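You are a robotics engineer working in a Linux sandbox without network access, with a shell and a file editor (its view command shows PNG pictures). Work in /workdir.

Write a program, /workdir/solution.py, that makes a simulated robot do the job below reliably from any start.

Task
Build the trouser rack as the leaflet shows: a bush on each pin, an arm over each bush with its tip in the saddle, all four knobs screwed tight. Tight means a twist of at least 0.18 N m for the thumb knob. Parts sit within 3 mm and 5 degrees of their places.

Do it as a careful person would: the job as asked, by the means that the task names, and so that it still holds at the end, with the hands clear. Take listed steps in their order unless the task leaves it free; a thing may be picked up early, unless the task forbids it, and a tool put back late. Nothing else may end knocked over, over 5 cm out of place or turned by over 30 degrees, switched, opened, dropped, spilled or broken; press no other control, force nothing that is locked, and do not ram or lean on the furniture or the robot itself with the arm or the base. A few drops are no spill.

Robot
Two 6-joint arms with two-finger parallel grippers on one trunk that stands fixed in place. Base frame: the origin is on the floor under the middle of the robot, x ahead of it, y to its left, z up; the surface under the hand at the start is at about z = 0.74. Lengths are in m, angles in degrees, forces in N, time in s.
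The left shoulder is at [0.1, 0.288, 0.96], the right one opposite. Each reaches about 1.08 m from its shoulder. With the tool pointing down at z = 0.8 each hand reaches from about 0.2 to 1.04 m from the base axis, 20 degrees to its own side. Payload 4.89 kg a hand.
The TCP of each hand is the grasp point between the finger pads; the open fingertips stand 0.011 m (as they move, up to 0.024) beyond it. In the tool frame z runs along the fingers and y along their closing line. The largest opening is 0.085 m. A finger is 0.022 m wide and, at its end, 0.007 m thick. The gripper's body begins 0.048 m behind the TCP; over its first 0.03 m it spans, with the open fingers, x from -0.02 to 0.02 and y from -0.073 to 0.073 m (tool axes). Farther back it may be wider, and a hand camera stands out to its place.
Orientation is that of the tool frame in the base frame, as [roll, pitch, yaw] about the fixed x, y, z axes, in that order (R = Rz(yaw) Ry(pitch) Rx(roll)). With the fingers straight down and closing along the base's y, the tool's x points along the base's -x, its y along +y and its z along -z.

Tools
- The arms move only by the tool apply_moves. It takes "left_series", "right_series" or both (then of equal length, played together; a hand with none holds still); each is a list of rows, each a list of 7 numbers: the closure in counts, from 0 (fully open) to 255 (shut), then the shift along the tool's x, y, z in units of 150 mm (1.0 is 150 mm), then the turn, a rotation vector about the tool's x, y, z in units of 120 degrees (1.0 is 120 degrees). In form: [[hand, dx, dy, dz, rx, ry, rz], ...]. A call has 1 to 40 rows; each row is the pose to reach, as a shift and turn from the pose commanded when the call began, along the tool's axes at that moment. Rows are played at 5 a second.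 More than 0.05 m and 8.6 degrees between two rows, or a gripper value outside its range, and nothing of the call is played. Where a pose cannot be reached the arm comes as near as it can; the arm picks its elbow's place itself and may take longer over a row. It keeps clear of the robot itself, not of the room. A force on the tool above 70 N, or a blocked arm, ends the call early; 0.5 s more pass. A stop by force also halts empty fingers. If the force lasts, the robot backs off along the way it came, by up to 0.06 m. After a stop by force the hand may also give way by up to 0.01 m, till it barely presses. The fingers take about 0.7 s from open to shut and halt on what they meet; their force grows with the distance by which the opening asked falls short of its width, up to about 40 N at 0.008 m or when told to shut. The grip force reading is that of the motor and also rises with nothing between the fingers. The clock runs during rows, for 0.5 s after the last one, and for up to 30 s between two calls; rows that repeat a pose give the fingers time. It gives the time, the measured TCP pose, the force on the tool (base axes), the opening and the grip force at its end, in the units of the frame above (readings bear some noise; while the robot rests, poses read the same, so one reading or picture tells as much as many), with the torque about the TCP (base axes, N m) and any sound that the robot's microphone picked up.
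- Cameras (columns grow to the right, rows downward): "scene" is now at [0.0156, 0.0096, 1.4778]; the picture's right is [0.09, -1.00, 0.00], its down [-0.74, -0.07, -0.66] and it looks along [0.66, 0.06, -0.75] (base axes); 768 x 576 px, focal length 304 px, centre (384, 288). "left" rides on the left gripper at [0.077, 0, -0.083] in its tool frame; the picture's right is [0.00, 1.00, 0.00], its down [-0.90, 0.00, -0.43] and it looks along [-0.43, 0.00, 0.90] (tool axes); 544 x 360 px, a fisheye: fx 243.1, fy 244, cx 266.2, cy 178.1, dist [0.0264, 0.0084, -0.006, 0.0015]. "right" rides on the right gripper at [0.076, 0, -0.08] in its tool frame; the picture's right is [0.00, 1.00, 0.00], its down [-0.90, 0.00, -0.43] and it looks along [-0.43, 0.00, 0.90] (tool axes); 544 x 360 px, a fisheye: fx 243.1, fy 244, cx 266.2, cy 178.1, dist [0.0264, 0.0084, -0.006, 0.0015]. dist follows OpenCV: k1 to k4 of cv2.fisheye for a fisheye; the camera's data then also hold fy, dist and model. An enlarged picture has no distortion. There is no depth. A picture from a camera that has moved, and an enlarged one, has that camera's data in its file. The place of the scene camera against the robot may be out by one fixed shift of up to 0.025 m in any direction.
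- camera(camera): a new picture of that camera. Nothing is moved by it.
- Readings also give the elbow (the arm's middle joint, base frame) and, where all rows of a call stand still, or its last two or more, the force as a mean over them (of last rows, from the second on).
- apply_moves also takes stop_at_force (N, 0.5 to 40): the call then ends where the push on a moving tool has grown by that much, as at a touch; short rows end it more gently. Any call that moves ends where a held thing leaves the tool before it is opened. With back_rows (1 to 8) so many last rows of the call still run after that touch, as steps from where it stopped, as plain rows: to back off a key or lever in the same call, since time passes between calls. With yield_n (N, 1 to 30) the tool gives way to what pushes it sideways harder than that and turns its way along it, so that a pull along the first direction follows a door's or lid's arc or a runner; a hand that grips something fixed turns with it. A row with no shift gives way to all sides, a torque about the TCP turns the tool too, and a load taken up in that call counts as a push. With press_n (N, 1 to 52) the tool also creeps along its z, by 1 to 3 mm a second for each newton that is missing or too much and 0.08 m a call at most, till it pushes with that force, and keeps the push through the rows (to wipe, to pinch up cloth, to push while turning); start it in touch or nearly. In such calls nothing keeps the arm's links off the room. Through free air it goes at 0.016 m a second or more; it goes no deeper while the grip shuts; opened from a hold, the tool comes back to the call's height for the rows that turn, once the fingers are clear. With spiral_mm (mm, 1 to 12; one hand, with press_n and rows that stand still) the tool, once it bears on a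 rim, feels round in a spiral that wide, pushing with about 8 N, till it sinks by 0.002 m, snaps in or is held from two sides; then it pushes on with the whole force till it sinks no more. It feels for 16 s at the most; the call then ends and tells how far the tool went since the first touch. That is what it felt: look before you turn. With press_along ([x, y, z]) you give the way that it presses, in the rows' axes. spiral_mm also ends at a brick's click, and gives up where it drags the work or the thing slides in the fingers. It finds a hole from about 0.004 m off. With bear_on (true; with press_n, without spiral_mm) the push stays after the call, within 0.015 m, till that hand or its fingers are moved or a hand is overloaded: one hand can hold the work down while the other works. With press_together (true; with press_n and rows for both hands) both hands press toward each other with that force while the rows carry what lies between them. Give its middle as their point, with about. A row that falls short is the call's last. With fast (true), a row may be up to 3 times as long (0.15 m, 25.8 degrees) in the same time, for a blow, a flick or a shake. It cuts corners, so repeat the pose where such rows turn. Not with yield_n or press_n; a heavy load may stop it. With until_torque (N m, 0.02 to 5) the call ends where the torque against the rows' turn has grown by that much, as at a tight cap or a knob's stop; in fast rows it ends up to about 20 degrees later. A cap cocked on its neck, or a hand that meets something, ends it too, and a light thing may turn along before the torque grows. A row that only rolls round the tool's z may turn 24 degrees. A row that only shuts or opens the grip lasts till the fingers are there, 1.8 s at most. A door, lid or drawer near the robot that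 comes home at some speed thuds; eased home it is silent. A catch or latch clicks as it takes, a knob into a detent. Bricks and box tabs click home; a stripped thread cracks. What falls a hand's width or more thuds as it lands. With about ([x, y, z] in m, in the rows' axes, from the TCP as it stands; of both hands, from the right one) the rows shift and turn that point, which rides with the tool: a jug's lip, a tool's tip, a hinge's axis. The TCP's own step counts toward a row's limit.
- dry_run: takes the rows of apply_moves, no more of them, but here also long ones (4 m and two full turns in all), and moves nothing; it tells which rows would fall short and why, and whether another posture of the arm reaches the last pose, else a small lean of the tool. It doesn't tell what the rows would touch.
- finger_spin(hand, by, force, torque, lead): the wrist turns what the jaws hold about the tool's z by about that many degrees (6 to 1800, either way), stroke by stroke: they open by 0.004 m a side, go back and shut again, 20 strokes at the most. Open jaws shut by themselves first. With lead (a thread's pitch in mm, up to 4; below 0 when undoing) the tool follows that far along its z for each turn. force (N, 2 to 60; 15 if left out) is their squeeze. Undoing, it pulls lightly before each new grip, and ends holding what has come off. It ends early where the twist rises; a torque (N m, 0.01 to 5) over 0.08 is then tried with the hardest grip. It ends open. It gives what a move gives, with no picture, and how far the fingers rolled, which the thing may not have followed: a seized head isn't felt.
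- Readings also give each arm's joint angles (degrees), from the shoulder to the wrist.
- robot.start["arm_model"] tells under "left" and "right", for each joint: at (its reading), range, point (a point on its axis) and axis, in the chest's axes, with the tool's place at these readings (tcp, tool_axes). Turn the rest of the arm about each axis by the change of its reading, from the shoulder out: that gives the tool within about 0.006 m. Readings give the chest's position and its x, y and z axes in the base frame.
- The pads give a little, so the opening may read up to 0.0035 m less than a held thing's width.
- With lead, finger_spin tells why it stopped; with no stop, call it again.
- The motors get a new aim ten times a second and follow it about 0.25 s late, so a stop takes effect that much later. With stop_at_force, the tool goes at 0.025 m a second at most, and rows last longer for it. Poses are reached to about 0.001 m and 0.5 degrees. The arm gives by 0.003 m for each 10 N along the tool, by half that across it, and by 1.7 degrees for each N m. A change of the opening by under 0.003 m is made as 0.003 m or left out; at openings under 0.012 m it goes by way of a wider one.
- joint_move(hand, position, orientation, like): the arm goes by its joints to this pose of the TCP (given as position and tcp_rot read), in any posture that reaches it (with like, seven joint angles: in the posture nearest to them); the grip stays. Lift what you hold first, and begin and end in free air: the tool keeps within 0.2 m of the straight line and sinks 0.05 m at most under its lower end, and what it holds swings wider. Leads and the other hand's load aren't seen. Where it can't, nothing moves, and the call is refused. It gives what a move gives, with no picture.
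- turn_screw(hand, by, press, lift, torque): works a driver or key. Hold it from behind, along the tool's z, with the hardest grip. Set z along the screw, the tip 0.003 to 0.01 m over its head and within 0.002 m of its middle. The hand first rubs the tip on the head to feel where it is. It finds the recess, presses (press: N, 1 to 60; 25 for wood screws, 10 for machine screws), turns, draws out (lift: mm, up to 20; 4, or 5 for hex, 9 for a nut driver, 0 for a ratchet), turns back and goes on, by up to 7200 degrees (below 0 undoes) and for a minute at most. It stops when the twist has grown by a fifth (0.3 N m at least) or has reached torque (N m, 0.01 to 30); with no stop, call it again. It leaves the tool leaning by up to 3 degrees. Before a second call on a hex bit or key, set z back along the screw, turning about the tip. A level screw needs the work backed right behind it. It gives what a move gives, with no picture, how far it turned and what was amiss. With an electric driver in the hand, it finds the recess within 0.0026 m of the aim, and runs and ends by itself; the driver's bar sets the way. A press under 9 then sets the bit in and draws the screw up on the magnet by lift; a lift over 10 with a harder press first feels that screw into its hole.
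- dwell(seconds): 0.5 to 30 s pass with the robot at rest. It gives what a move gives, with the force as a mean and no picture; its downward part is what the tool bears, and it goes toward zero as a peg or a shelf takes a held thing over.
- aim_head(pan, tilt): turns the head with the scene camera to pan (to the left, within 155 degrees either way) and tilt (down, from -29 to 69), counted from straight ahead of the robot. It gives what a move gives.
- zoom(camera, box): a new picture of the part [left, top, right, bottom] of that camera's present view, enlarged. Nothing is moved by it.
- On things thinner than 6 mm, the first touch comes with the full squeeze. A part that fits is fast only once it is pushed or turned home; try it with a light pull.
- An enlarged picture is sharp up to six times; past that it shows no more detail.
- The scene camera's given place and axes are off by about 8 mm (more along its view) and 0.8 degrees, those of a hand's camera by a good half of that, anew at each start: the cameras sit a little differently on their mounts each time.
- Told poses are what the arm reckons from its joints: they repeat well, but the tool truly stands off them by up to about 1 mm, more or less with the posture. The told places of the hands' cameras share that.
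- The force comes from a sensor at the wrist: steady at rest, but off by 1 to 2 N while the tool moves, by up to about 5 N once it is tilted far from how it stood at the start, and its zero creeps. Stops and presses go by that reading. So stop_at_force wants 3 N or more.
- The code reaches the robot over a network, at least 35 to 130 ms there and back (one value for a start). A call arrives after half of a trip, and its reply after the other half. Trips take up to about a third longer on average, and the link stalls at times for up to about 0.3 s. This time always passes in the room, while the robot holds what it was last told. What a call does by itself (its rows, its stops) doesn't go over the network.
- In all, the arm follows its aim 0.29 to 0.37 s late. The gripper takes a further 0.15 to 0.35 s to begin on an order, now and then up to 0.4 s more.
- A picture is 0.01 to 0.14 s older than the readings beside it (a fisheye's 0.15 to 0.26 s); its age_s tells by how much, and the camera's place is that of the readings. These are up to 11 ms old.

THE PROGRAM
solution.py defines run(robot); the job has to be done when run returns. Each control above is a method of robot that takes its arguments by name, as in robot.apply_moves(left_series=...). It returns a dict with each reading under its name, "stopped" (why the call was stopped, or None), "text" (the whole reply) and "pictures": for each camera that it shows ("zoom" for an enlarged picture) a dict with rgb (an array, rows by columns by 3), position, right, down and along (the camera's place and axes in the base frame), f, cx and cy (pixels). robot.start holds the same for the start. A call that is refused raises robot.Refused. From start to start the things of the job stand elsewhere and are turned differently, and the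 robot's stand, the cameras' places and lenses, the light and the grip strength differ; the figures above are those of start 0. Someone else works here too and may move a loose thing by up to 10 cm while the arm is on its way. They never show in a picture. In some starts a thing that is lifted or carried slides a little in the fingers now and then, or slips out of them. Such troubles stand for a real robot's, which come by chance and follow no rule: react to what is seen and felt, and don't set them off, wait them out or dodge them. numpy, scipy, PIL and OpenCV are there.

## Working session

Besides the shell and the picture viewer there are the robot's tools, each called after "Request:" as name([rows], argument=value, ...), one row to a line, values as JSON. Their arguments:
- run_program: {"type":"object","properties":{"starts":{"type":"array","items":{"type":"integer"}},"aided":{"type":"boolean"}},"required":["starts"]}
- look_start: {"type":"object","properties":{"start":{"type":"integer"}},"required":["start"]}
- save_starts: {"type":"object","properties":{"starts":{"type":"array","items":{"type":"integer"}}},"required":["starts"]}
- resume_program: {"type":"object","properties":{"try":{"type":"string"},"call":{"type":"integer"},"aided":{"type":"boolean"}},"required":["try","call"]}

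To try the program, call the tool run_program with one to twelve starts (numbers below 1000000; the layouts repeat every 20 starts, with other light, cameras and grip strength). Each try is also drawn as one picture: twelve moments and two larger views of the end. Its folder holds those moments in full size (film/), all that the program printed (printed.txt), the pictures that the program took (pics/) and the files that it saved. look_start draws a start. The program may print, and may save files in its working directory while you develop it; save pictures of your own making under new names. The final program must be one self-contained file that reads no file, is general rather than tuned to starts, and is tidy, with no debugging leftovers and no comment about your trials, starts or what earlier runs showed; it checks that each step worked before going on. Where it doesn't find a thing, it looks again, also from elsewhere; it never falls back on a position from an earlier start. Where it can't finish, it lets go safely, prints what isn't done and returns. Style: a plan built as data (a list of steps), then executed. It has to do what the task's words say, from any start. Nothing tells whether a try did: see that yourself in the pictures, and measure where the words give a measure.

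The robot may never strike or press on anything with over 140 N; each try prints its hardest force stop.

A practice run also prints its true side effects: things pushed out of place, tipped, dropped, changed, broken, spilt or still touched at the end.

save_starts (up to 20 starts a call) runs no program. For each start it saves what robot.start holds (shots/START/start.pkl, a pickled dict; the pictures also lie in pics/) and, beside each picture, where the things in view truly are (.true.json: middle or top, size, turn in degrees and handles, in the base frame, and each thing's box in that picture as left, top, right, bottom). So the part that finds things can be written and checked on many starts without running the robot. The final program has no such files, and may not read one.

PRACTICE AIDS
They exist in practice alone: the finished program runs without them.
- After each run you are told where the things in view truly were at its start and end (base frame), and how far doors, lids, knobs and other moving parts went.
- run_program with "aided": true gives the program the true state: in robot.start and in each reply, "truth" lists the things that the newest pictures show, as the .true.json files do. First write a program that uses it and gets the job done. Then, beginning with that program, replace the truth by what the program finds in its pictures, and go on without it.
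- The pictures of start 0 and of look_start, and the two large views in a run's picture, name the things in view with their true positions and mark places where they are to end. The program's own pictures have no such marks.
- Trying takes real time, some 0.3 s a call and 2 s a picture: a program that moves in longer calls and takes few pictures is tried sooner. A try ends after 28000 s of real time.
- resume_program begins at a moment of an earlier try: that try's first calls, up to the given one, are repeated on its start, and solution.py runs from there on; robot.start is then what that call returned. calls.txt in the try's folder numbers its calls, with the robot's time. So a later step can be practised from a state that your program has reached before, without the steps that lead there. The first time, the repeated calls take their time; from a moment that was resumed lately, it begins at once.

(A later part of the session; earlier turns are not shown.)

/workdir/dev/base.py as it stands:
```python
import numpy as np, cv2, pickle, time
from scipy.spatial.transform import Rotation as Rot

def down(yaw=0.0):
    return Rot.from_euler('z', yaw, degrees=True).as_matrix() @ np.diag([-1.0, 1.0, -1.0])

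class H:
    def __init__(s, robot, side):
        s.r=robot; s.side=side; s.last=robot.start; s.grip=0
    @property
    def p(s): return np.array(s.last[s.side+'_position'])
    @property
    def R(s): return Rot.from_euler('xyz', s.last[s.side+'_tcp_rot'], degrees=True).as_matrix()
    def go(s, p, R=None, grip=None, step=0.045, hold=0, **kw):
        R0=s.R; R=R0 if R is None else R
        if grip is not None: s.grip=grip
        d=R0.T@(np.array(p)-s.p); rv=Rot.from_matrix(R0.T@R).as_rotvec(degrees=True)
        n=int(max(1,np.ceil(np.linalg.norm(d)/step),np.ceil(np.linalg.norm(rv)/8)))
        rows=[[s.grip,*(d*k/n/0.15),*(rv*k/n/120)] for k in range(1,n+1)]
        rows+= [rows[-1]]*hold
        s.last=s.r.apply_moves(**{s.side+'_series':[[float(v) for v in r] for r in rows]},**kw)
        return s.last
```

Request:
run_program(starts=[0], aided=true)

```text
start 0: the program ran to its end; ended at 17 s after 20 calls; force stops 0; side effects: none; picture: runs/002_start0/film.png
truly, at the start (base frame, m): rack frame middle [0.682, 0.115, 0.775], turned -89.0 degrees; nylon bush middle [0.497, 0.368, 0.752], turned -112.0 degrees; trouser arm middle [0.676, 0.43, 0.762], turned -89.0 degrees; nylon bush middle [0.632, 0.364, 0.756], turned -89.0 degrees; trouser arm middle [0.675, 0.495, 0.762], turned -89.0 degrees; nylon bush middle [0.623, -0.321, 0.756], turned -20.0 degrees; trouser arm middle [0.689, -0.2, 0.762], turned -89.0 degrees; nylon bush middle [0.643, -0.136, 0.756], turned -89.0 degrees; trouser arm middle [0.69, -0.265, 0.762], turned -89.0 degrees; thumb knob middle [0.734, 0.386, 0.756], turned 156.0 degrees; thumb knob middle [0.831, 0.379, 0.756], turned 43.0 degrees; thumb knob middle [0.689, -0.143, 0.756], turned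 122.0 degrees; thumb knob middle [0.765, -0.148, 0.756], turned -4.0 degrees; cream work board middle [0.682, 0.115, 0.748], turned -89.0 degrees
truly, at the end (base frame, m): rack frame middle [0.682, 0.115, 0.775], turned -89.0 degrees; nylon bush middle [0.497, 0.368, 0.752], turned -112.0 degrees; trouser arm middle [0.676, 0.43, 0.762], turned -89.0 degrees; nylon bush middle [0.632, 0.364, 0.756], turned -89.0 degrees; trouser arm middle [0.675, 0.495, 0.762], turned -89.0 degrees; nylon bush middle [0.623, -0.321, 0.756], turned -20.0 degrees; trouser arm middle [0.689, -0.2, 0.762], turned -89.0 degrees; nylon bush middle [0.643, -0.136, 0.756], turned -89.0 degrees; trouser arm middle [0.69, -0.265, 0.762], turned -89.0 degrees; thumb knob middle [0.734, 0.386, 0.756], turned 156.0 degrees; thumb knob middle [0.831, 0.379, 0.756], turned 43.0 degrees; thumb knob middle [0.689, -0.143, 0.756], turned 122.0 degrees; thumb knob middle [0.765, -0.148, 0.756], turned -4.0 degrees; cream work board middle [0.682, 0.115, 0.748], turned -89.0 degrees
e-04,  1.e+00, -1.e-03]), 'down': array([0.9031, 0.    , 0.4295]), 'along': array([ 0.4295, -0.001 , -0.9031]), 'f': 469.0, 'cx': 272.3, 'cy': 339.4, 'age_s': 0.194, 'rgb': (544, 544, 3)}
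1.93 times; it has an f, cx and cy of its own {'position': array([0.4016, 0.4098, 0.9338]), 'right': array([1.e-04, 1.e+00, 2.e-04]), 'down': array([ 9.010e-01, -1.000e-04,  4.337e-01]), 'along': array([ 4.337e-01,  2.000e-04, -9.010e-01]), 'f': 469.0, 'cx': 272.3, 'cy': 339.4, 'age_s': 0.173, 'rgb': (544, 544, 3)}
{'name': 'rack frame', 'centre': [0.682, 0.115, 0.775], 'size': [0.412, 0.3, 0.054], 'yaw': -89.0, 'tilt': 0, 'foot_top_z': [0.748, 0.802]}
{'name': 'nylon bush', 'centre': [0.497, 0.368, 0.752], 'size': [0.022, 0.022, 0.017], 'yaw': -112.0, 'tilt': 28, 'foot_top_z': [0.738, 0.766]}
{'name': 'trouser arm', 'centre': [0.676, 0.43, 0.762], 'size': [0.025, 0.296, 0.014], 'yaw': -89.0, 'tilt': 0, 'foot_top_z': [0.755, 0.769]}
{'name': 'nylon bush', 'centre': [0.632, 0.364, 0.756], 'size': [0.022, 0.022, 0.017], 'yaw': -89.0, 'tilt': 0, 'foot_top_z': [0.748, 0.765]}
{'name': 'trouser arm', 'centre': [0.675, 0.495, 0.762], 'size': [0.025, 0.296, 0.014], 'yaw': -89.0, 'tilt': 0, 'foot_top_z': [0.755, 0.769]}
{'name': 'nylon bush', 'centre': [0.623, -0.321, 0.756], 'size': [0.022, 0.022, 0.017], 'yaw': -20.0, 'tilt': 0, 'foot_top_z': [0.748, 0.765]}
{'name': 'trouser arm', 'centre': [0.689, -0.2, 0.762], 'size': [0.025, 0.296, 0.014], 'yaw': -89.0, 'tilt': 0, 'foot_top_z': [0.755, 0.769]}
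{'name': 'nylon bush', 'centre': [0.643, -0.136, 0.756], 'size': [0.022, 0.022, 0.017], 'yaw': -89.0, 'tilt': 0, 'foot_top_z': [0.748, 0.765]}
{'name': 'trouser arm', 'centre': [0.69, -0.265, 0.762], 'size': [0.025, 0.296, 0.014], 'yaw': -89.0, 'tilt': 0, 'foot_top_z': [0.755, 0.769]}
{'name': 'thumb knob', 'centre': [0.734, 0.386, 0.756], 'size': [0.028, 0.028, 0.017], 'yaw': 156.0, 'tilt': 0, 'foot_top_z': [0.748, 0.765]}
{'name': 'thumb knob', 'centre': [0.831, 0.379, 0.756], 'size': [0.028, 0.028, 0.017], 'yaw': 43.0, 'tilt': 0, 'foot_top_z': [0.748, 0.765]}
{'name': 'thumb knob', 'centre': [0.689, -0.143, 0.756], 'size': [0.028, 0.028, 0.017], 'yaw': 122.0, 'tilt': 0, 'foot_top_z': [0.748, 0.765]}
{'name': 'thumb knob', 'centre': [0.765, -0.148, 0.756], 'size': [0.028, 0.028, 0.017], 'yaw': -4.0, 'tilt': 0, 'foot_top_z': [0.748, 0.765]}
{'name': 'cream work board', 'centre': [0.682, 0.115, 0.748], 'size': [0.88, 0.34, 0.016], 'yaw': -89.0, 'tilt': 0, 'foot_top_z': [0.74, 0.756]}
```

```bash
cd /workdir; ls runs runs/002_start0 runs/002_start0/pics; cat runs/002_start0/calls.txt | cut -c1-200; head -c 6500 runs/002_start0/printed.txt | tail -c 4400
```

```text
runs:
002_start0

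runs/002_start0:
calls.txt
film
film.png
pics
printed.txt
solution.py

runs/002_start0/pics:
000_left.json
000_left.png
000_right.json
000_right.png
000_scene.json
000_scene.png
002_scene.json
002_scene.png
003_zoom.json
003_zoom.png
004_zoom.json
004_zoom.png
006_right.json
006_right.png
007_zoom.json
007_zoom.png
011_left.json
011_left.png
012_zoom.json
012_zoom.png
014_left.json
014_left.png
015_zoom.json
015_zoom.png
018_left.json
018_left.png
019_zoom.json
019_zoom.png
021_left.json
021_left.png
022_zoom.json
022_zoom.png
1 2.7 s apply_moves
2 2.8 s camera
3 2.8 s zoom
4 2.9 s zoom
5 5.8 s apply_moves
6 5.9 s camera
7 5.9 s zoom
8 8.2 s apply_moves
9 10.5 s apply_moves
10 10.5 s camera
11 10.6 s zoom
12 12.5 s apply_moves
13 12.6 s camera
14 12.6 s zoom
15 14.7 s apply_moves
16 14.8 s camera
17 14.8 s zoom
18 16.8 s apply_moves
19 16.8 s camera
20 16.8 s zoom
: [0.0, 0.6, -0.1]
left_ft_torque: [-0.08, -0.01, -0.01]
left_finger_gap: 0.0851
left_grasp_force: 0.0
left_joint angles: [-16.9, 9.7, 0.0, 92.4, 102.1, 89.9, -16.8]
left_elbow: [0.1299, 0.434, 1.379]
right_position: [0.4996, -0.5508, 1.0503]
right_tcp_rot: [179.7, 0.1, 180.0]
right_contact_force: [-0.1, -0.2, 0.7]
right_ft_torque: [0.01, -0.03, 0.0]
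right_finger_gap: 0.0851
right_grasp_force: 0.1
right_joint angles: [-33.7, -5.8, 0.0, 109.1, 103.3, 89.7, -33.7]
right_elbow: [0.0282, -0.39, 1.3832]
right joints allow a turn about the tool's z of: [200.0, -140.0]
chest position: [0.0001, -0.0001, 0.96]
chest axes: [[1.0, -0.0001, 0.0], [0.0001, 1.0, 0.0], [0.0, 0.0, 1.0]]
head pan, tilt: [5.3, 48.4] dict_keys(['stopped', 'text', 'clock', 'left_position', 'left_tcp_rot', 'left_contact_force', 'left_ft_torque', 'left_finger_gap', 'left_grasp_force', 'left_joint angles', 'left_elbow', 'right_position', 'right_tcp_rot', 'right_contact_force', 'right_ft_torque', 'right_finger_gap', 'right_grasp_force', 'right_joint angles', 'right_elbow', "right joints allow a turn about the tool's z of", 'chest position', 'chest axes', 'head pan, tilt', 'truth', 'pictures']) dict_keys([])
taken
5.69 times; it has an f, cx and cy of its own {'position': array([0.0156, 0.0094, 1.4778]), 'right': array([ 9.310e-02, -9.957e-01, -1.000e-04]), 'down': array([-0.7443, -0.0695, -0.6643]), 'along': array([ 0.6614,  0.0619, -0.7475]), 'f': 1732.5, 'cx': -261.7, 'cy': 814.2, 'age_s': 0.022, 'rgb': (576, 768, 3)}
1.08 times; it has an f, cx and cy of its own {'position': array([ 0.7702, -0.2993,  0.9919]), 'right': array([ 0.0056,  1.    , -0.0075]), 'down': array([0.4189, 0.0045, 0.908 ]), 'along': array([ 0.908 , -0.0082, -0.4188]), 'f': 262.3, 'cx': 262.8, 'cy': 367.7, 'age_s': 0.198, 'rgb': (544, 544, 3)}
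1.93 times; it has an f, cx and cy of its own {'position': array([0.6836, 0.2496, 0.953 ]), 'right': array([8.e-04, 1.e+00, 7.e-04]), 'down': array([ 0.9025, -0.001 ,  0.4308]), 'along': array([ 4.308e-01,  3.000e-04, -9.025e-01]), 'f': 469.0, 'cx': 272.3, 'cy': 339.4, 'age_s': 0.17, 'rgb': (544, 544, 3)}
1.93 times; it has an f, cx and cy of its own {'position': array([0.4223, 0.2499, 0.9531]), 'right': array([ 0.e+00,  1.e+00, -2.e-04]), 'down': array([9.014e-01, 1.000e-04, 4.331e-01]), 'along': array([ 4.331e-01, -2.000e-04, -9.014e-01]), 'f': 469.0, 'cx': 272.3, 'cy': 339.4, 'age_s': 0.183, 'rgb': (544, 544, 3)}
1.93 times; it has an f, cx and cy of its own {'position': array([0.664 , 0.41  , 0.9326]), 'right': array([ 5.e-04,  1.e+00, -1.e-03]), 'down': array([0.9031, 0.    , 0.4295]), 'along': array([ 0.4295, -0.001 , -0.9031]), 'f': 469.0, 'cx': 272.3, 'cy': 339.4, 'age_s': 0.194, 'rgb': (544, 544, 3)}
1.93 times; it has an f, cx and cy of its own {'position': array([0.4016, 0.4098, 0.9338]), 'right': array([1.e-04, 1.e+00, 2.e-04]), 'down': array([ 9.010e-01, -1.000e-04,  4.337e-01]), 'along': array([ 4.337e-01,  2.000e-04, -9.010e-01]), 'f': 469.0, 'cx': 272.3, 'cy': 339.4, 'age_s': 0.173, 'rgb': (544, 544, 3)}
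{'name': 'rack frame', 'centre': [0.682, 0.115, 0.775], 'size': [0.412, 0.3, 0.054], 'yaw': -89.0, 'tilt': 0, 'foot_top_z': [0.748, 0.802]}
{'name': 'nylon bush', 'centre': [0.497, 0.368, 0.752], 'size': [0.022, 0.022, 0.017], 'yaw': -112.0, 'tilt': 28, 'foot_top_z': [0.738, 0.766]}
{'name': 'trouser arm', 'centre': [0.676, 0.43, 0.762], 'size': [0.025, 0.296, 0.014], 'yaw': -89.0, 'tilt': 0, 'foot_top_z': [0.755, 0.769]}
{'name': 'nylon bush', 'centre': [0.632, 0.364, 0.756], 'size': [0.022, 0.022, 0.017], 'yaw': -89.0, 'tilt': 0, 'foot_top_z': [0.748, 0.765]}
{'name': 'trouser arm', 'centre': [0.675, 0.495, 0.762], 'size': [0.025, 0.296, 0.014], 'yaw': -89.0, 'tilt': 0, 'foot_top_z': [0.755, 0.769]}
{'name': 'nylon bush', 'centre': [0.623, -0.321, 0.756], 'size': [0.022, 0.022, 0.017], 'yaw': -20.0, 'tilt': 0, 'foot_top_z': [0.748, 0.765]}
{'name': 'trouser arm', 'centre': [0.689, -0.2, 0.762], 'size': [0.025, 0.296, 0.014], 'yaw': -89.0, 'tilt': 0, 'foot_top_z': [0.755, 0.769]}
{'name': 'nylon bush', 'centre': [0.643, -0.136, 0.756], 'size': [0.022, 0.022, 0.017], 'yaw': -89.0, 'tilt': 0, 'foot_top_z': [0.748, 0.765]}
{'name': 'trouser arm', 'centre': [0.69, -0.265, 0.762], 'size': [0.025, 0.296, 0.014], 'yaw': -89.0, 'tilt': 0, 'foot_top_z': [0.755, 0.769]}
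{'name': 'thumb knob', 'centre': [0.734, 0.386, 0.756], 'size': [0.028,
```

View /workdir/runs/002_start0/pics/003_zoom.png

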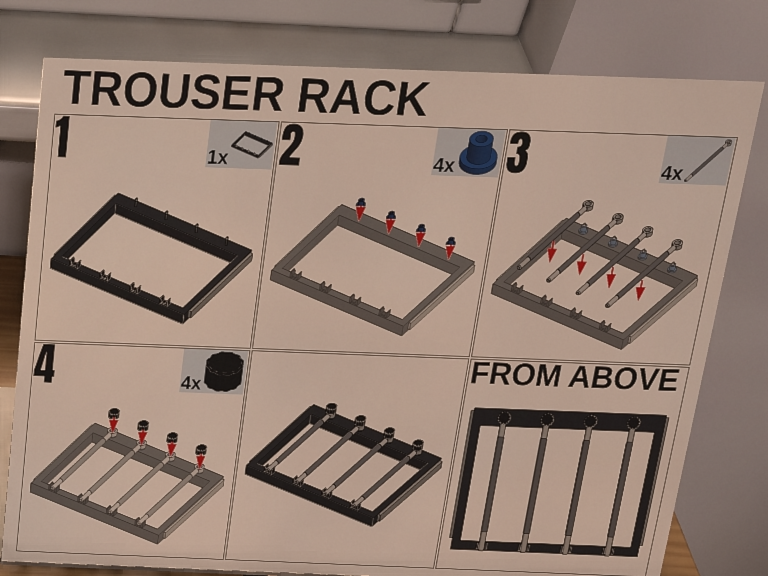

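View /workdir/runs/002_start0/pics/004_zoom.png

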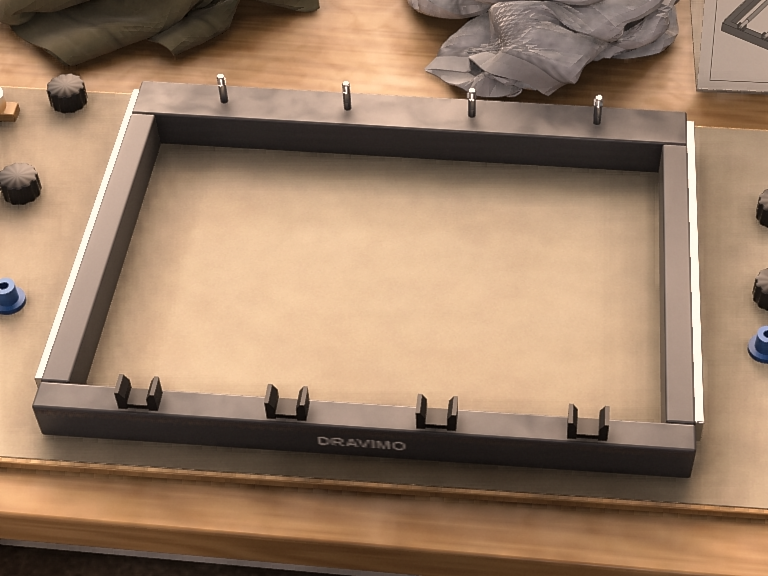

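```bash
cd /workdir; cat > dev/mont.py <<'EOF'
import sys
from PIL import Image, ImageDraw
import os
def mont(files, out, cols=2, size=None):
    ims=[Image.open(f).convert('RGB') for f in files]
    if size: ims=[i.resize((size,int(size*i.height/i.width)),Image.LANCZOS) for i in ims]
    w=max(i.width for i in ims); h=max(i.height for i in ims)
    W=Image.new('RGB',(cols*w,((len(ims)+cols-1)//cols)*h))
    for k,i in enumerate(ims):
        ImageDraw.Draw(i).text((3,3),os.path.basename(files[k]),fill=(255,0,0))
        W.paste(i,((k%cols)*w,(k//cols)*h))
    W.save(out)
if __name__=='__main__':
    mont(sys.argv[4:],sys.argv[1],int(sys.argv[2]),int(sys.argv[3]))
EOF
python3 dev/mont.py /tmp/m.png 2 0 runs/002_start0/pics/0{12,15,19,22}_zoom.png
```

```text
(no output)
```

View /tmp/m.png

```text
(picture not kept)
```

View /workdir/runs/002_start0/film.png

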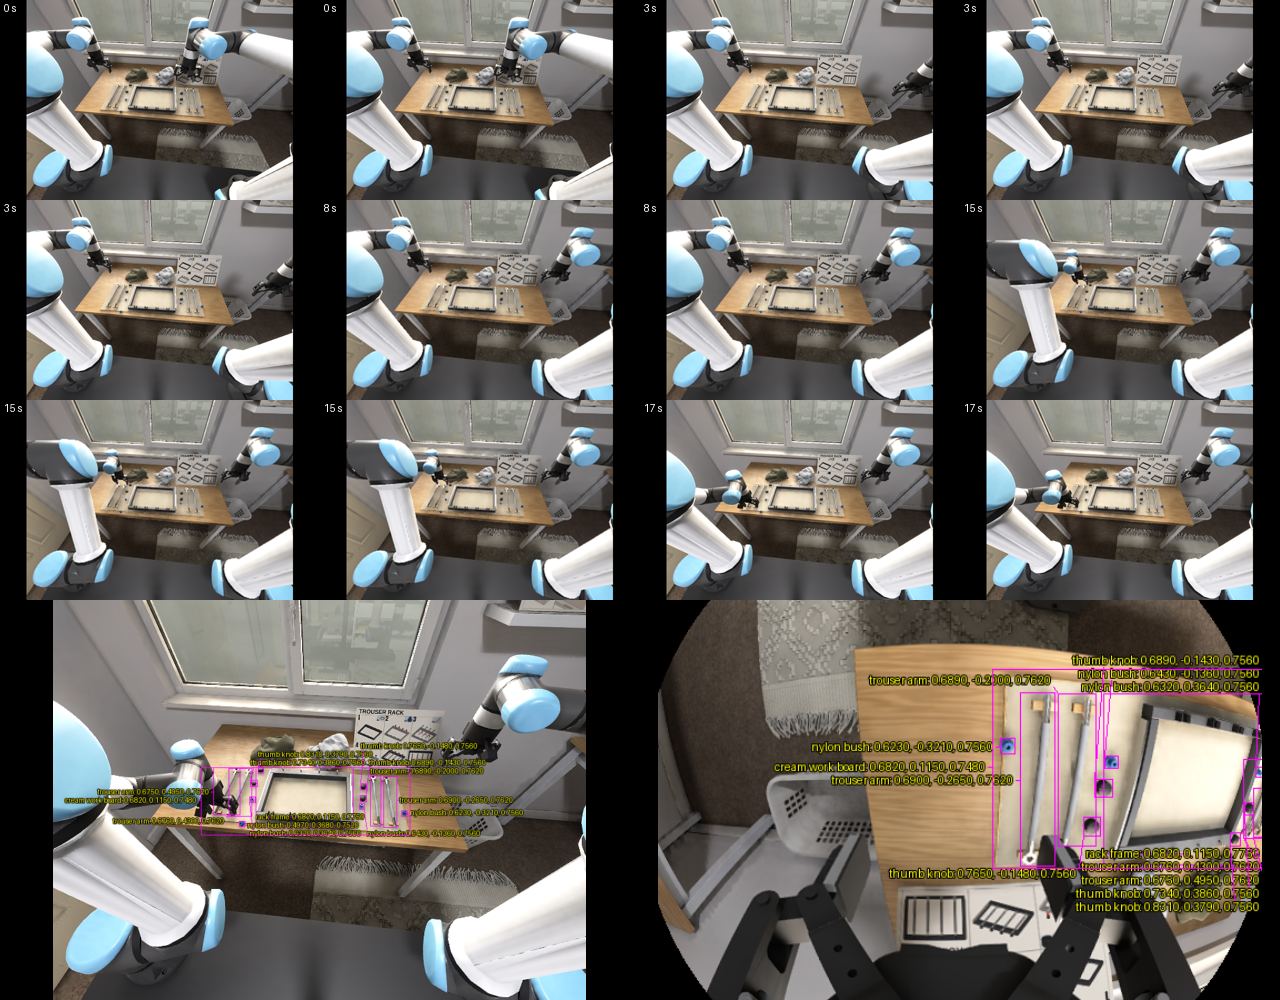

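```bash
cd /workdir; ls runs/002_start0/film; which gcc g++ cc; python3 -c "import torch" ; python3 -c "import sklearn"; python3 -c "import matplotlib"; pip list 2>/dev/null | head -40
```

```text
00_0s.png
01_0s.png
02_3s.png
03_3s.png
04_3s.png
05_8s.png
06_8s.png
07_15s.png
08_15s.png
09_15s.png
10_17s.png
11_17s.pngwhich: no gcc in (/usr/local/sbin:/usr/local/bin:/usr/sbin:/usr/bin:/sbin:/bin)
which: no g++ in (/usr/local/sbin:/usr/local/bin:/usr/sbin:/usr/bin:/sbin:/bin)
which: no cc in (/usr/local/sbin:/usr/local/bin:/usr/sbin:/usr/bin:/sbin:/bin)
Traceback (most recent call last):
  File "<string>", line 1, in <module>
    import torch
ModuleNotFoundError: No module named 'torch'
Traceback (most recent call last):
  File "<string>", line 1, in <module>
    import sklearn
ModuleNotFoundError: No module named 'sklearn'
Traceback (most recent call last):
  File "<string>", line 1, in <module>
    import matplotlib
ModuleNotFoundError: No module named 'matplotlib'
```

```bash
cd /workdir; python3 -c "
import pickle, numpy as np
from scipy.spatial.transform import Rotation as Rot
from PIL import Image
np.set_printoptions(precision=4,suppress=True,linewidth=200)
W=Image.new('RGB',(3*544,3*360))
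for i in range(20):
    s=pickle.load(open(f'shots/{i}/start.pkl','rb'))
    out=[]
    for h in ('left','right'):
        R=Rot.from_euler('xyz',s[h+'_tcp_rot'],degrees=True).as_matrix(); p=s['pictures'][h]
        out+=[R.T@(p['position']-s[h+'_position']),R.T@p['along'],p['f'],p['cx']]
    print(i,*out)
    if 1<=i<10: W.paste(Image.fromarray(s['pictures']['left']['rgb']),(((i-1)%3)*544,((i-1)//3)*360))
W.save('/tmp/m.png')
"
```

```text
0 [ 0.0769 -0.0002 -0.0831] [-0.4311  0.0002  0.9023] 243.1 266.2 [ 0.076  -0.0004 -0.081 ] [-0.4312 -0.0001  0.9022] 243.1 266.2
1 [ 0.0767 -0.0001 -0.0831] [-0.4305 -0.0007  0.9026] 243.1 266.2 [ 0.0771 -0.0002 -0.084 ] [-0.4302 -0.      0.9027] 243.1 266.2
2 [ 0.0765  0.0001 -0.0834] [-0.4309  0.0008  0.9024] 243.1 266.2 [ 0.0767 -0.0003 -0.0837] [-0.4311  0.0002  0.9023] 243.1 266.2
3 [ 0.0766  0.     -0.0833] [-0.4318  0.0012  0.902 ] 243.1 266.2 [ 0.0767 -0.0002 -0.0837] [-0.4314  0.0012  0.9021] 243.1 266.2
4 [ 0.0769  0.0001 -0.0834] [-0.4305 -0.0003  0.9025] 243.1 266.2 [ 0.0767  0.0003 -0.0836] [-0.4305 -0.0009  0.9027] 243.1 266.2
5 [ 0.0768  0.0005 -0.0832] [-0.4282 -0.0014  0.9037] 243.1 266.2 [ 0.0765  0.0001 -0.0839] [-0.4289 -0.0017  0.9034] 243.1 266.2
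6 [ 0.0769  0.     -0.0832] [-0.4306  0.0002  0.9025] 243.1 266.2 [ 0.0771  0.0001 -0.0836] [-0.4312  0.0002  0.9023] 243.1 266.2
7 [ 0.077  -0.0001 -0.0833] [-0.4294  0.0011  0.9031] 243.1 266.2 [ 0.0771 -0.0002 -0.0835] [-0.4295  0.0006  0.9031] 243.1 266.2
8 [ 0.0766 -0.     -0.0833] [-0.4305  0.0016  0.9026] 243.1 266.2 [ 0.0768 -0.0004 -0.0841] [-0.4311  0.0016  0.9023] 243.1 266.2
9 [ 0.0769 -0.0002 -0.0829] [-0.4298 -0.      0.9029] 243.1 266.2 [ 0.0768  0.0001 -0.0835] [-0.4298 -0.0003  0.9029] 243.1 266.2
10 [ 0.077   0.0001 -0.0831] [-0.4328 -0.0004  0.9014] 243.1 266.2 [ 0.0767  0.0001 -0.0839] [-0.4325 -0.0017  0.9016] 243.1 266.2
11 [ 0.077   0.0001 -0.0835] [-0.4296 -0.0027  0.903 ] 243.1 266.2 [ 0.077   0.0005 -0.0837] [-0.4294 -0.002   0.9031] 243.1 266.2
12 [ 0.0768 -0.     -0.0832] [-0.428   0.0001  0.9038] 243.1 266.2 [ 0.0768 -0.0002 -0.0838] [-0.4285  0.0006  0.9036] 243.1 266.2
13 [ 0.0771 -0.0002 -0.0834] [-0.4302 -0.0006  0.9027] 243.1 266.2 [ 0.077   0.     -0.0838] [-0.4309 -0.0004  0.9025] 243.1 266.2
14 [ 0.077   0.0002 -0.0834] [-0.4301  0.0008  0.9027] 243.1 266.2 [ 0.0765  0.0004 -0.0841] [-0.4303  0.0001  0.9027] 243.1 266.2
15 [ 0.0768  0.0003 -0.0832] [-0.4299  0.0011  0.9029] 243.1 266.2 [ 0.077  -0.0001 -0.0837] [-0.4299  0.0011  0.9029] 243.1 266.2
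16 [ 0.0771  0.0001 -0.083 ] [-0.4314 -0.0004  0.9022] 243.1 266.2 [ 0.0768 -0.0001 -0.0837] [-0.4316 -0.0006  0.902 ] 243.1 266.2
17 [ 0.077   0.0001 -0.0833] [-0.4322  0.0002  0.9018] 243.1 266.2 [ 0.077   0.0001 -0.0839] [-0.4318 -0.0005  0.9021] 243.1 266.2
18 [ 0.077  -0.0002 -0.0832] [-0.4301  0.0002  0.9027] 243.1 266.2 [ 0.0772 -0.0004 -0.0835] [-0.43    0.0001  0.9028] 243.1 266.2
19 [ 0.0764 -0.0003 -0.0832] [-0.4313 -0.0005  0.9023] 243.1 266.2 [ 0.0766 -0.0003 -0.084 ] [-0.4316 -0.0005  0.9021] 243.1 266.2
```

View /tmp/m.png

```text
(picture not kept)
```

```bash
cd /workdir; cat >> dev/base.py <<'EOF'

FX,FY,CX,CY=243.1,244.0,266.2,178.1
KD=np.array([0.0264,0.0084,-0.006,0.0015])
CAMP=np.array([0.0768,0,-0.0833])
CAMR=np.array([[0,1,0],[-0.9026,0,-0.4305],[-0.4305,0,0.9026]]).T
def fish(v):
    v=np.atleast_2d(v); r=np.hypot(v[:,0],v[:,1]); th=np.arctan2(r,v[:,2])
    td=th*(1+KD[0]*th**2+KD[1]*th**4+KD[2]*th**6+KD[3]*th**8); k=td/np.maximum(r,1e-9)
    return np.c_[CX+FX*k*v[:,0],CY+FY*k*v[:,1]]
LOG=[]
def zoom_at(h,P,half,tag=''):
    v=CAMR.T@(h.R.T@(np.array(P)-h.p)-CAMP); c=fish(v)[0]; w=243*half/np.linalg.norm(v)
    return zoom_box(h,[c[0]-w,c[1]-w,c[0]+w,c[1]+w],tag)
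def zoom_box(h,b,tag=''):
    b=[int(np.clip(round(b[0]),0,543)),int(np.clip(round(b[1]),0,359)),int(np.clip(round(b[2]),1,544)),int(np.clip(round(b[3]),1,360))]
    r=h.r.zoom(camera=h.side,box=b); h.last=r
    LOG.append(dict(tag=tag,box=b,side=h.side,pic=r['pictures']['zoom'],p=h.p,R=h.R,gap=r[h.side+'_finger_gap'],truth=r.get('truth')))
    return LOG[-1]
def save(): pickle.dump(LOG,open('log.pkl','wb'))
def tilt(yaw,pitch,roll=0): return down(yaw)@Rot.from_euler('yx',[pitch,roll],degrees=True).as_matrix()
def view(h,P,R,d=0.06,x=0.03):
    h.go(np.array(P)-R@np.array([x,0,d]),R,hold=1)
EOF
cat dev/base.py > solution.py; cat >> solution.py <<'EOF'
def run(robot):
    L=H(robot,'left'); R=H(robot,'right')
    t0=time.time()
    R.go([0.5,-0.5,1.05],down())
    L.go([0.62,0.17,0.86],down(),hold=1)
    for g in (0,100,170,215,255):
        L.go(L.p,grip=g,hold=5)
        zoom_box(L,[120,170,412,350],'fing%d'%g)
        if g>150: zoom_at(L,[0,0,0]+L.p+L.R@[0,0,0.01],0.03,'fingz%d'%g)
        print(g,L.last['left_finger_gap'],L.last['left_grasp_force'],time.time()-t0)
    L.go(L.p+[0,0,.03],grip=0,hold=4)
    P=[0.632,0.33,0.765]
    for yaw,pit,rol in ((0,0,0),(60,0,0),(120,0,0),(-60,0,0),(-120,0,0),(0,25,0),(0,-25,0),(0,0,25),(0,0,-25)):
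        view(L,P,tilt(yaw,pit,rol),0.11,0.04)
        zoom_box(L,[146,40,386,260],'cal')
        print(yaw,L.last['left_joint angles'],L.last["left joints allow a turn about the tool's z of"],L.last['stopped'])
    pin=[0.8115,0.2525,0.79]; sad=[0.54,0.2475,0.785]
    for name,P,half in (('pin',pin,0.022),('saddle',sad,0.025),('bush',[0.632,0.364,0.756],0.02),('knob',[0.734,0.386,0.756],0.022),('eye',[0.80,0.432,0.762],0.035),('tip',[0.545,0.428,0.762],0.035)):
        for yaw,pit,x,d in ((0,0,0.077,0.05),(0,0,0.0,0.05),(-90,-25,0.0,0.07)):
            view(L,P,tilt(yaw,pit),d,x)
            zoom_at(L,P,half,name)
            print(name,L.last['stopped'],time.time()-t0)
        L.go(L.p+[0,0,0.05],down())
    save()
EOF
```

```text
(no output)
```

Request:
run_program(starts=[0], aided=true)

```text
start 0: the program crashed; ended at 7 s after 4 calls; force stops 0; side effects: none; picture: runs/003_start0/film.png
truly, at the start (base frame, m): rack frame middle [0.682, 0.115, 0.775], turned -89.0 degrees; nylon bush middle [0.497, 0.368, 0.752], turned -112.0 degrees; trouser arm middle [0.676, 0.43, 0.762], turned -89.0 degrees; nylon bush middle [0.632, 0.364, 0.756], turned -89.0 degrees; trouser arm middle [0.675, 0.495, 0.762], turned -89.0 degrees; nylon bush middle [0.623, -0.321, 0.756], turned -20.0 degrees; trouser arm middle [0.689, -0.2, 0.762], turned -89.0 degrees; nylon bush middle [0.643, -0.136, 0.756], turned -89.0 degrees; trouser arm middle [0.69, -0.265, 0.762], turned -89.0 degrees; thumb knob middle [0.734, 0.386, 0.756], turned 156.0 degrees; thumb knob middle [0.831, 0.379, 0.756], turned 43.0 degrees; thumb knob middle [0.689, -0.143, 0.756], turned 122.0 degrees; thumb knob middle [0.765, -0.148, 0.756], turned -4.0 degrees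; cream work board middle [0.682, 0.115, 0.748], turned -89.0 degrees
truly, at the end (base frame, m): rack frame middle [0.682, 0.115, 0.775], turned -89.0 degrees; nylon bush middle [0.497, 0.368, 0.752], turned -112.0 degrees; trouser arm middle [0.676, 0.43, 0.762], turned -89.0 degrees; nylon bush middle [0.632, 0.364, 0.756], turned -89.0 degrees; trouser arm middle [0.675, 0.495, 0.762], turned -89.0 degrees; nylon bush middle [0.623, -0.321, 0.756], turned -20.0 degrees; trouser arm middle [0.689, -0.2, 0.762], turned -89.0 degrees; nylon bush middle [0.643, -0.136, 0.756], turned -89.0 degrees; trouser arm middle [0.69, -0.265, 0.762], turned -89.0 degrees; thumb knob middle [0.734, 0.386, 0.756], turned 156.0 degrees; thumb knob middle [0.831, 0.379, 0.756], turned 43.0 degrees; thumb knob middle [0.689, -0.143, 0.756], turned 122.0 degrees; thumb knob middle [0.765, -0.148, 0.756], turned -4.0 degrees; cream work board middle [0.682, 0.115, 0.748], turned -89.0 degrees; white lounge t-shirt middle [0.988, 0.018, 0.784], its own corners (two of the hem, then the upper outer ends) [[1.082, 0.026, 0.743], [0.978, 0.0, 0.742], [1.069, 0.147, 0.752], [1.057, -0.042, 0.741]], the middle of its top edge [0.878, 0.05, 0.745], 12% lying open; olive lounge shorts middle [0.999, 0.335, 0.77], its own corners (two of the hem, then the upper outer ends) [[1.048, 0.326, 0.741], [1.044, 0.437, 0.741], [0.927, 0.46, 0.744], [0.902, 0.318, 0.743]], the middle of its top edge [0.976, 0.416, 0.741], 19% lying open
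Traceback (most recent call last):
  File "solution.py", line 52, in run
    zoom_box(L,[120,170,412,350],'fing%d'%g)
    ~~~~~~~~^^^^^^^^^^^^^^^^^^^^^^^^^^^^^^^^
  File "solution.py", line 39, in zoom_box
    LOG.append(dict(tag=tag,box=b,side=h.side,pic=r['pictures']['zoom'],p=h.p,R=h.R,gap=r[h.side+'_finger_gap'],truth=r.get('truth')))
                                                                          ^^^
  File "solution.py", line 11, in p
    def p(s): return np.array(s.last[s.side+'_position'])
                              ~~~~~~^^^^^^^^^^^^^^^^^^^^
KeyError: 'left_position'
```

```bash
cd /workdir; sed -i 's/r=h.r.zoom(camera=h.side,box=b); h.last=r/r=h.r.zoom(camera=h.side,box=b)/' dev/base.py solution.py; grep -n "r.zoom" solution.py
```

```text
38:    r=h.r.zoom(camera=h.side,box=b)
```

Request:
run_program(starts=[0], aided=true)

```text
start 0: the program crashed; ended at 7 s after 4 calls; force stops 0; side effects: none; picture: runs/004_start0/film.png
truly, at the start (base frame, m): rack frame middle [0.682, 0.115, 0.775], turned -89.0 degrees; nylon bush middle [0.497, 0.368, 0.752], turned -112.0 degrees; trouser arm middle [0.676, 0.43, 0.762], turned -89.0 degrees; nylon bush middle [0.632, 0.364, 0.756], turned -89.0 degrees; trouser arm middle [0.675, 0.495, 0.762], turned -89.0 degrees; nylon bush middle [0.623, -0.321, 0.756], turned -20.0 degrees; trouser arm middle [0.689, -0.2, 0.762], turned -89.0 degrees; nylon bush middle [0.643, -0.136, 0.756], turned -89.0 degrees; trouser arm middle [0.69, -0.265, 0.762], turned -89.0 degrees; thumb knob middle [0.734, 0.386, 0.756], turned 156.0 degrees; thumb knob middle [0.831, 0.379, 0.756], turned 43.0 degrees; thumb knob middle [0.689, -0.143, 0.756], turned 122.0 degrees; thumb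 knob middle [0.765, -0.148, 0.756], turned -4.0 degrees; cream work board middle [0.682, 0.115, 0.748], turned -89.0 degrees
truly, at the end (base frame, m): rack frame middle [0.682, 0.115, 0.775], turned -89.0 degrees; nylon bush middle [0.497, 0.368, 0.752], turned -112.0 degrees; trouser arm middle [0.676, 0.43, 0.762], turned -89.0 degrees; nylon bush middle [0.632, 0.364, 0.756], turned -89.0 degrees; trouser arm middle [0.675, 0.495, 0.762], turned -89.0 degrees; nylon bush middle [0.623, -0.321, 0.756], turned -20.0 degrees; trouser arm middle [0.689, -0.2, 0.762], turned -89.0 degrees; nylon bush middle [0.643, -0.136, 0.756], turned -89.0 degrees; trouser arm middle [0.69, -0.265, 0.762], turned -89.0 degrees; thumb knob middle [0.734, 0.386, 0.756], turned 156.0 degrees; thumb knob middle [0.831, 0.379, 0.756], turned 43.0 degrees; thumb knob middle [0.689, -0.143, 0.756], turned 122.0 degrees; thumb knob middle [0.765, -0.148, 0.756], turned -4.0 degrees; cream work board middle [0.682, 0.115, 0.748], turned -89.0 degrees; white lounge t-shirt middle [0.988, 0.018, 0.784], its own corners (two of the hem, then the upper outer ends) [[1.082, 0.026, 0.743], [0.978, 0.0, 0.742], [1.069, 0.147, 0.752], [1.057, -0.042, 0.741]], the middle of its top edge [0.878, 0.05, 0.745], 12% lying open; olive lounge shorts middle [0.999, 0.335, 0.77], its own corners (two of the hem, then the upper outer ends) [[1.048, 0.326, 0.741], [1.044, 0.437, 0.741], [0.927, 0.46, 0.744], [0.902, 0.318, 0.743]], the middle of its top edge [0.976, 0.416, 0.741], 19% lying open
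Traceback (most recent call last):
  File "solution.py", line 52, in run
    zoom_box(L,[120,170,412,350],'fing%d'%g)
    ~~~~~~~~^^^^^^^^^^^^^^^^^^^^^^^^^^^^^^^^
  File "solution.py", line 39, in zoom_box
    LOG.append(dict(tag=tag,box=b,side=h.side,pic=r['pictures']['zoom'],p=h.p,R=h.R,gap=r[h.side+'_finger_gap'],truth=r.get('truth')))
                                                                                        ~^^^^^^^^^^^^^^^^^^^^^^
KeyError: 'left_finger_gap'
```

```bash
cd /workdir; sed -i "s/gap=r\[h.side/gap=h.last[h.side/" dev/base.py solution.py; sed -i "s/L.last\[\"left joints allow a turn about the tool's z of\"\]/L.last.get(\"left joints allow a turn about the tool's z of\")/" solution.py
```

```text
(no output)
```

Request:
run_program(starts=[0], aided=true)

```text
start 0: the program ran to its end; ended at 104 s after 76 calls; force stops 0; side effects: none; picture: runs/005_start0/film.png
truly, at the start (base frame, m): rack frame middle [0.682, 0.115, 0.775], turned -89.0 degrees; nylon bush middle [0.497, 0.368, 0.752], turned -112.0 degrees; trouser arm middle [0.676, 0.43, 0.762], turned -89.0 degrees; nylon bush middle [0.632, 0.364, 0.756], turned -89.0 degrees; trouser arm middle [0.675, 0.495, 0.762], turned -89.0 degrees; nylon bush middle [0.623, -0.321, 0.756], turned -20.0 degrees; trouser arm middle [0.689, -0.2, 0.762], turned -89.0 degrees; nylon bush middle [0.643, -0.136, 0.756], turned -89.0 degrees; trouser arm middle [0.69, -0.265, 0.762], turned -89.0 degrees; thumb knob middle [0.734, 0.386, 0.756], turned 156.0 degrees; thumb knob middle [0.831, 0.379, 0.756], turned 43.0 degrees; thumb knob middle [0.689, -0.143, 0.756], turned 122.0 degrees; thumb knob middle [0.765, -0.148, 0.756], turned -4.0 degrees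; cream work board middle [0.682, 0.115, 0.748], turned -89.0 degrees
truly, at the end (base frame, m): rack frame middle [0.682, 0.115, 0.775], turned -89.0 degrees; nylon bush middle [0.497, 0.368, 0.752], turned -112.0 degrees; trouser arm middle [0.676, 0.43, 0.762], turned -89.0 degrees; nylon bush middle [0.632, 0.364, 0.756], turned -89.0 degrees; trouser arm middle [0.675, 0.495, 0.762], turned -89.0 degrees; nylon bush middle [0.623, -0.321, 0.756], turned -20.0 degrees; trouser arm middle [0.689, -0.2, 0.762], turned -89.0 degrees; nylon bush middle [0.643, -0.136, 0.756], turned -89.0 degrees; trouser arm middle [0.69, -0.265, 0.762], turned -89.0 degrees; thumb knob middle [0.734, 0.386, 0.756], turned 156.0 degrees; thumb knob middle [0.831, 0.379, 0.756], turned 43.0 degrees; thumb knob middle [0.689, -0.143, 0.756], turned 122.0 degrees; thumb knob middle [0.765, -0.148, 0.756], turned -4.0 degrees; cream work board middle [0.682, 0.115, 0.748], turned -89.0 degrees
0 0.0851 0.0 5.981924057006836
100 0.0525 0.2 8.35125732421875
170 0.0285 0.2 11.00734567642212
215 0.0133 0.0 13.512288331985474
255 0.0 28.7 16.43686270713806
0 [-4.1, 25.8, 0.0, 99.3, 124.7, 90.1, -4.1] [170.0, -180.0] None
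60 [-7.6, 22.9, 0.0, 103.8, 126.7, 90.0, 52.2] [220.0, -120.0] None
120 [-8.2, 18.2, 0.0, 110.8, 129.2, 90.0, 111.8] [280.0, -60.0] None
-60 [-0.9, 24.1, 0.0, 102.1, 126.1, 90.1, -60.9] [110.0, -230.0] None
-120 [-1.1, 19.6, 0.0, 108.7, 128.3, 89.7, -121.1] [50.0, -290.0] None
0 [-3.3, 44.4, 0.0, 68.6, 88.4, 91.6, -3.1] [170.0, -170.0] None
0 [-5.7, 16.0, 0.0, 126.0, 166.7, 87.2, -5.0] [170.0, -180.0] None
0 [-18.1, 26.6, 0.0, 101.3, 120.0, 66.4, -19.5] [150.0, -190.0] None
0 [9.6, 32.0, 0.0, 93.8, 121.5, 114.7, 10.6] [180.0, -160.0] None
pin None 43.564494371414185
pin None 45.01219725608826
pin None 48.095951795578
saddle None 52.68571639060974
saddle None 54.22139596939087
saddle None 57.152791261672974
bush None 61.17187261581421
bush None 62.750696897506714
bush None 65.80465793609619
knob None 70.27427959442139
knob None 71.81562995910645
knob None 74.93962168693542
eye None 79.16011190414429
eye None 80.64698672294617
eye None 83.6262526512146
tip None 87.85348439216614
tip None 89.41423964500427
tip None 92.16718435287476
```

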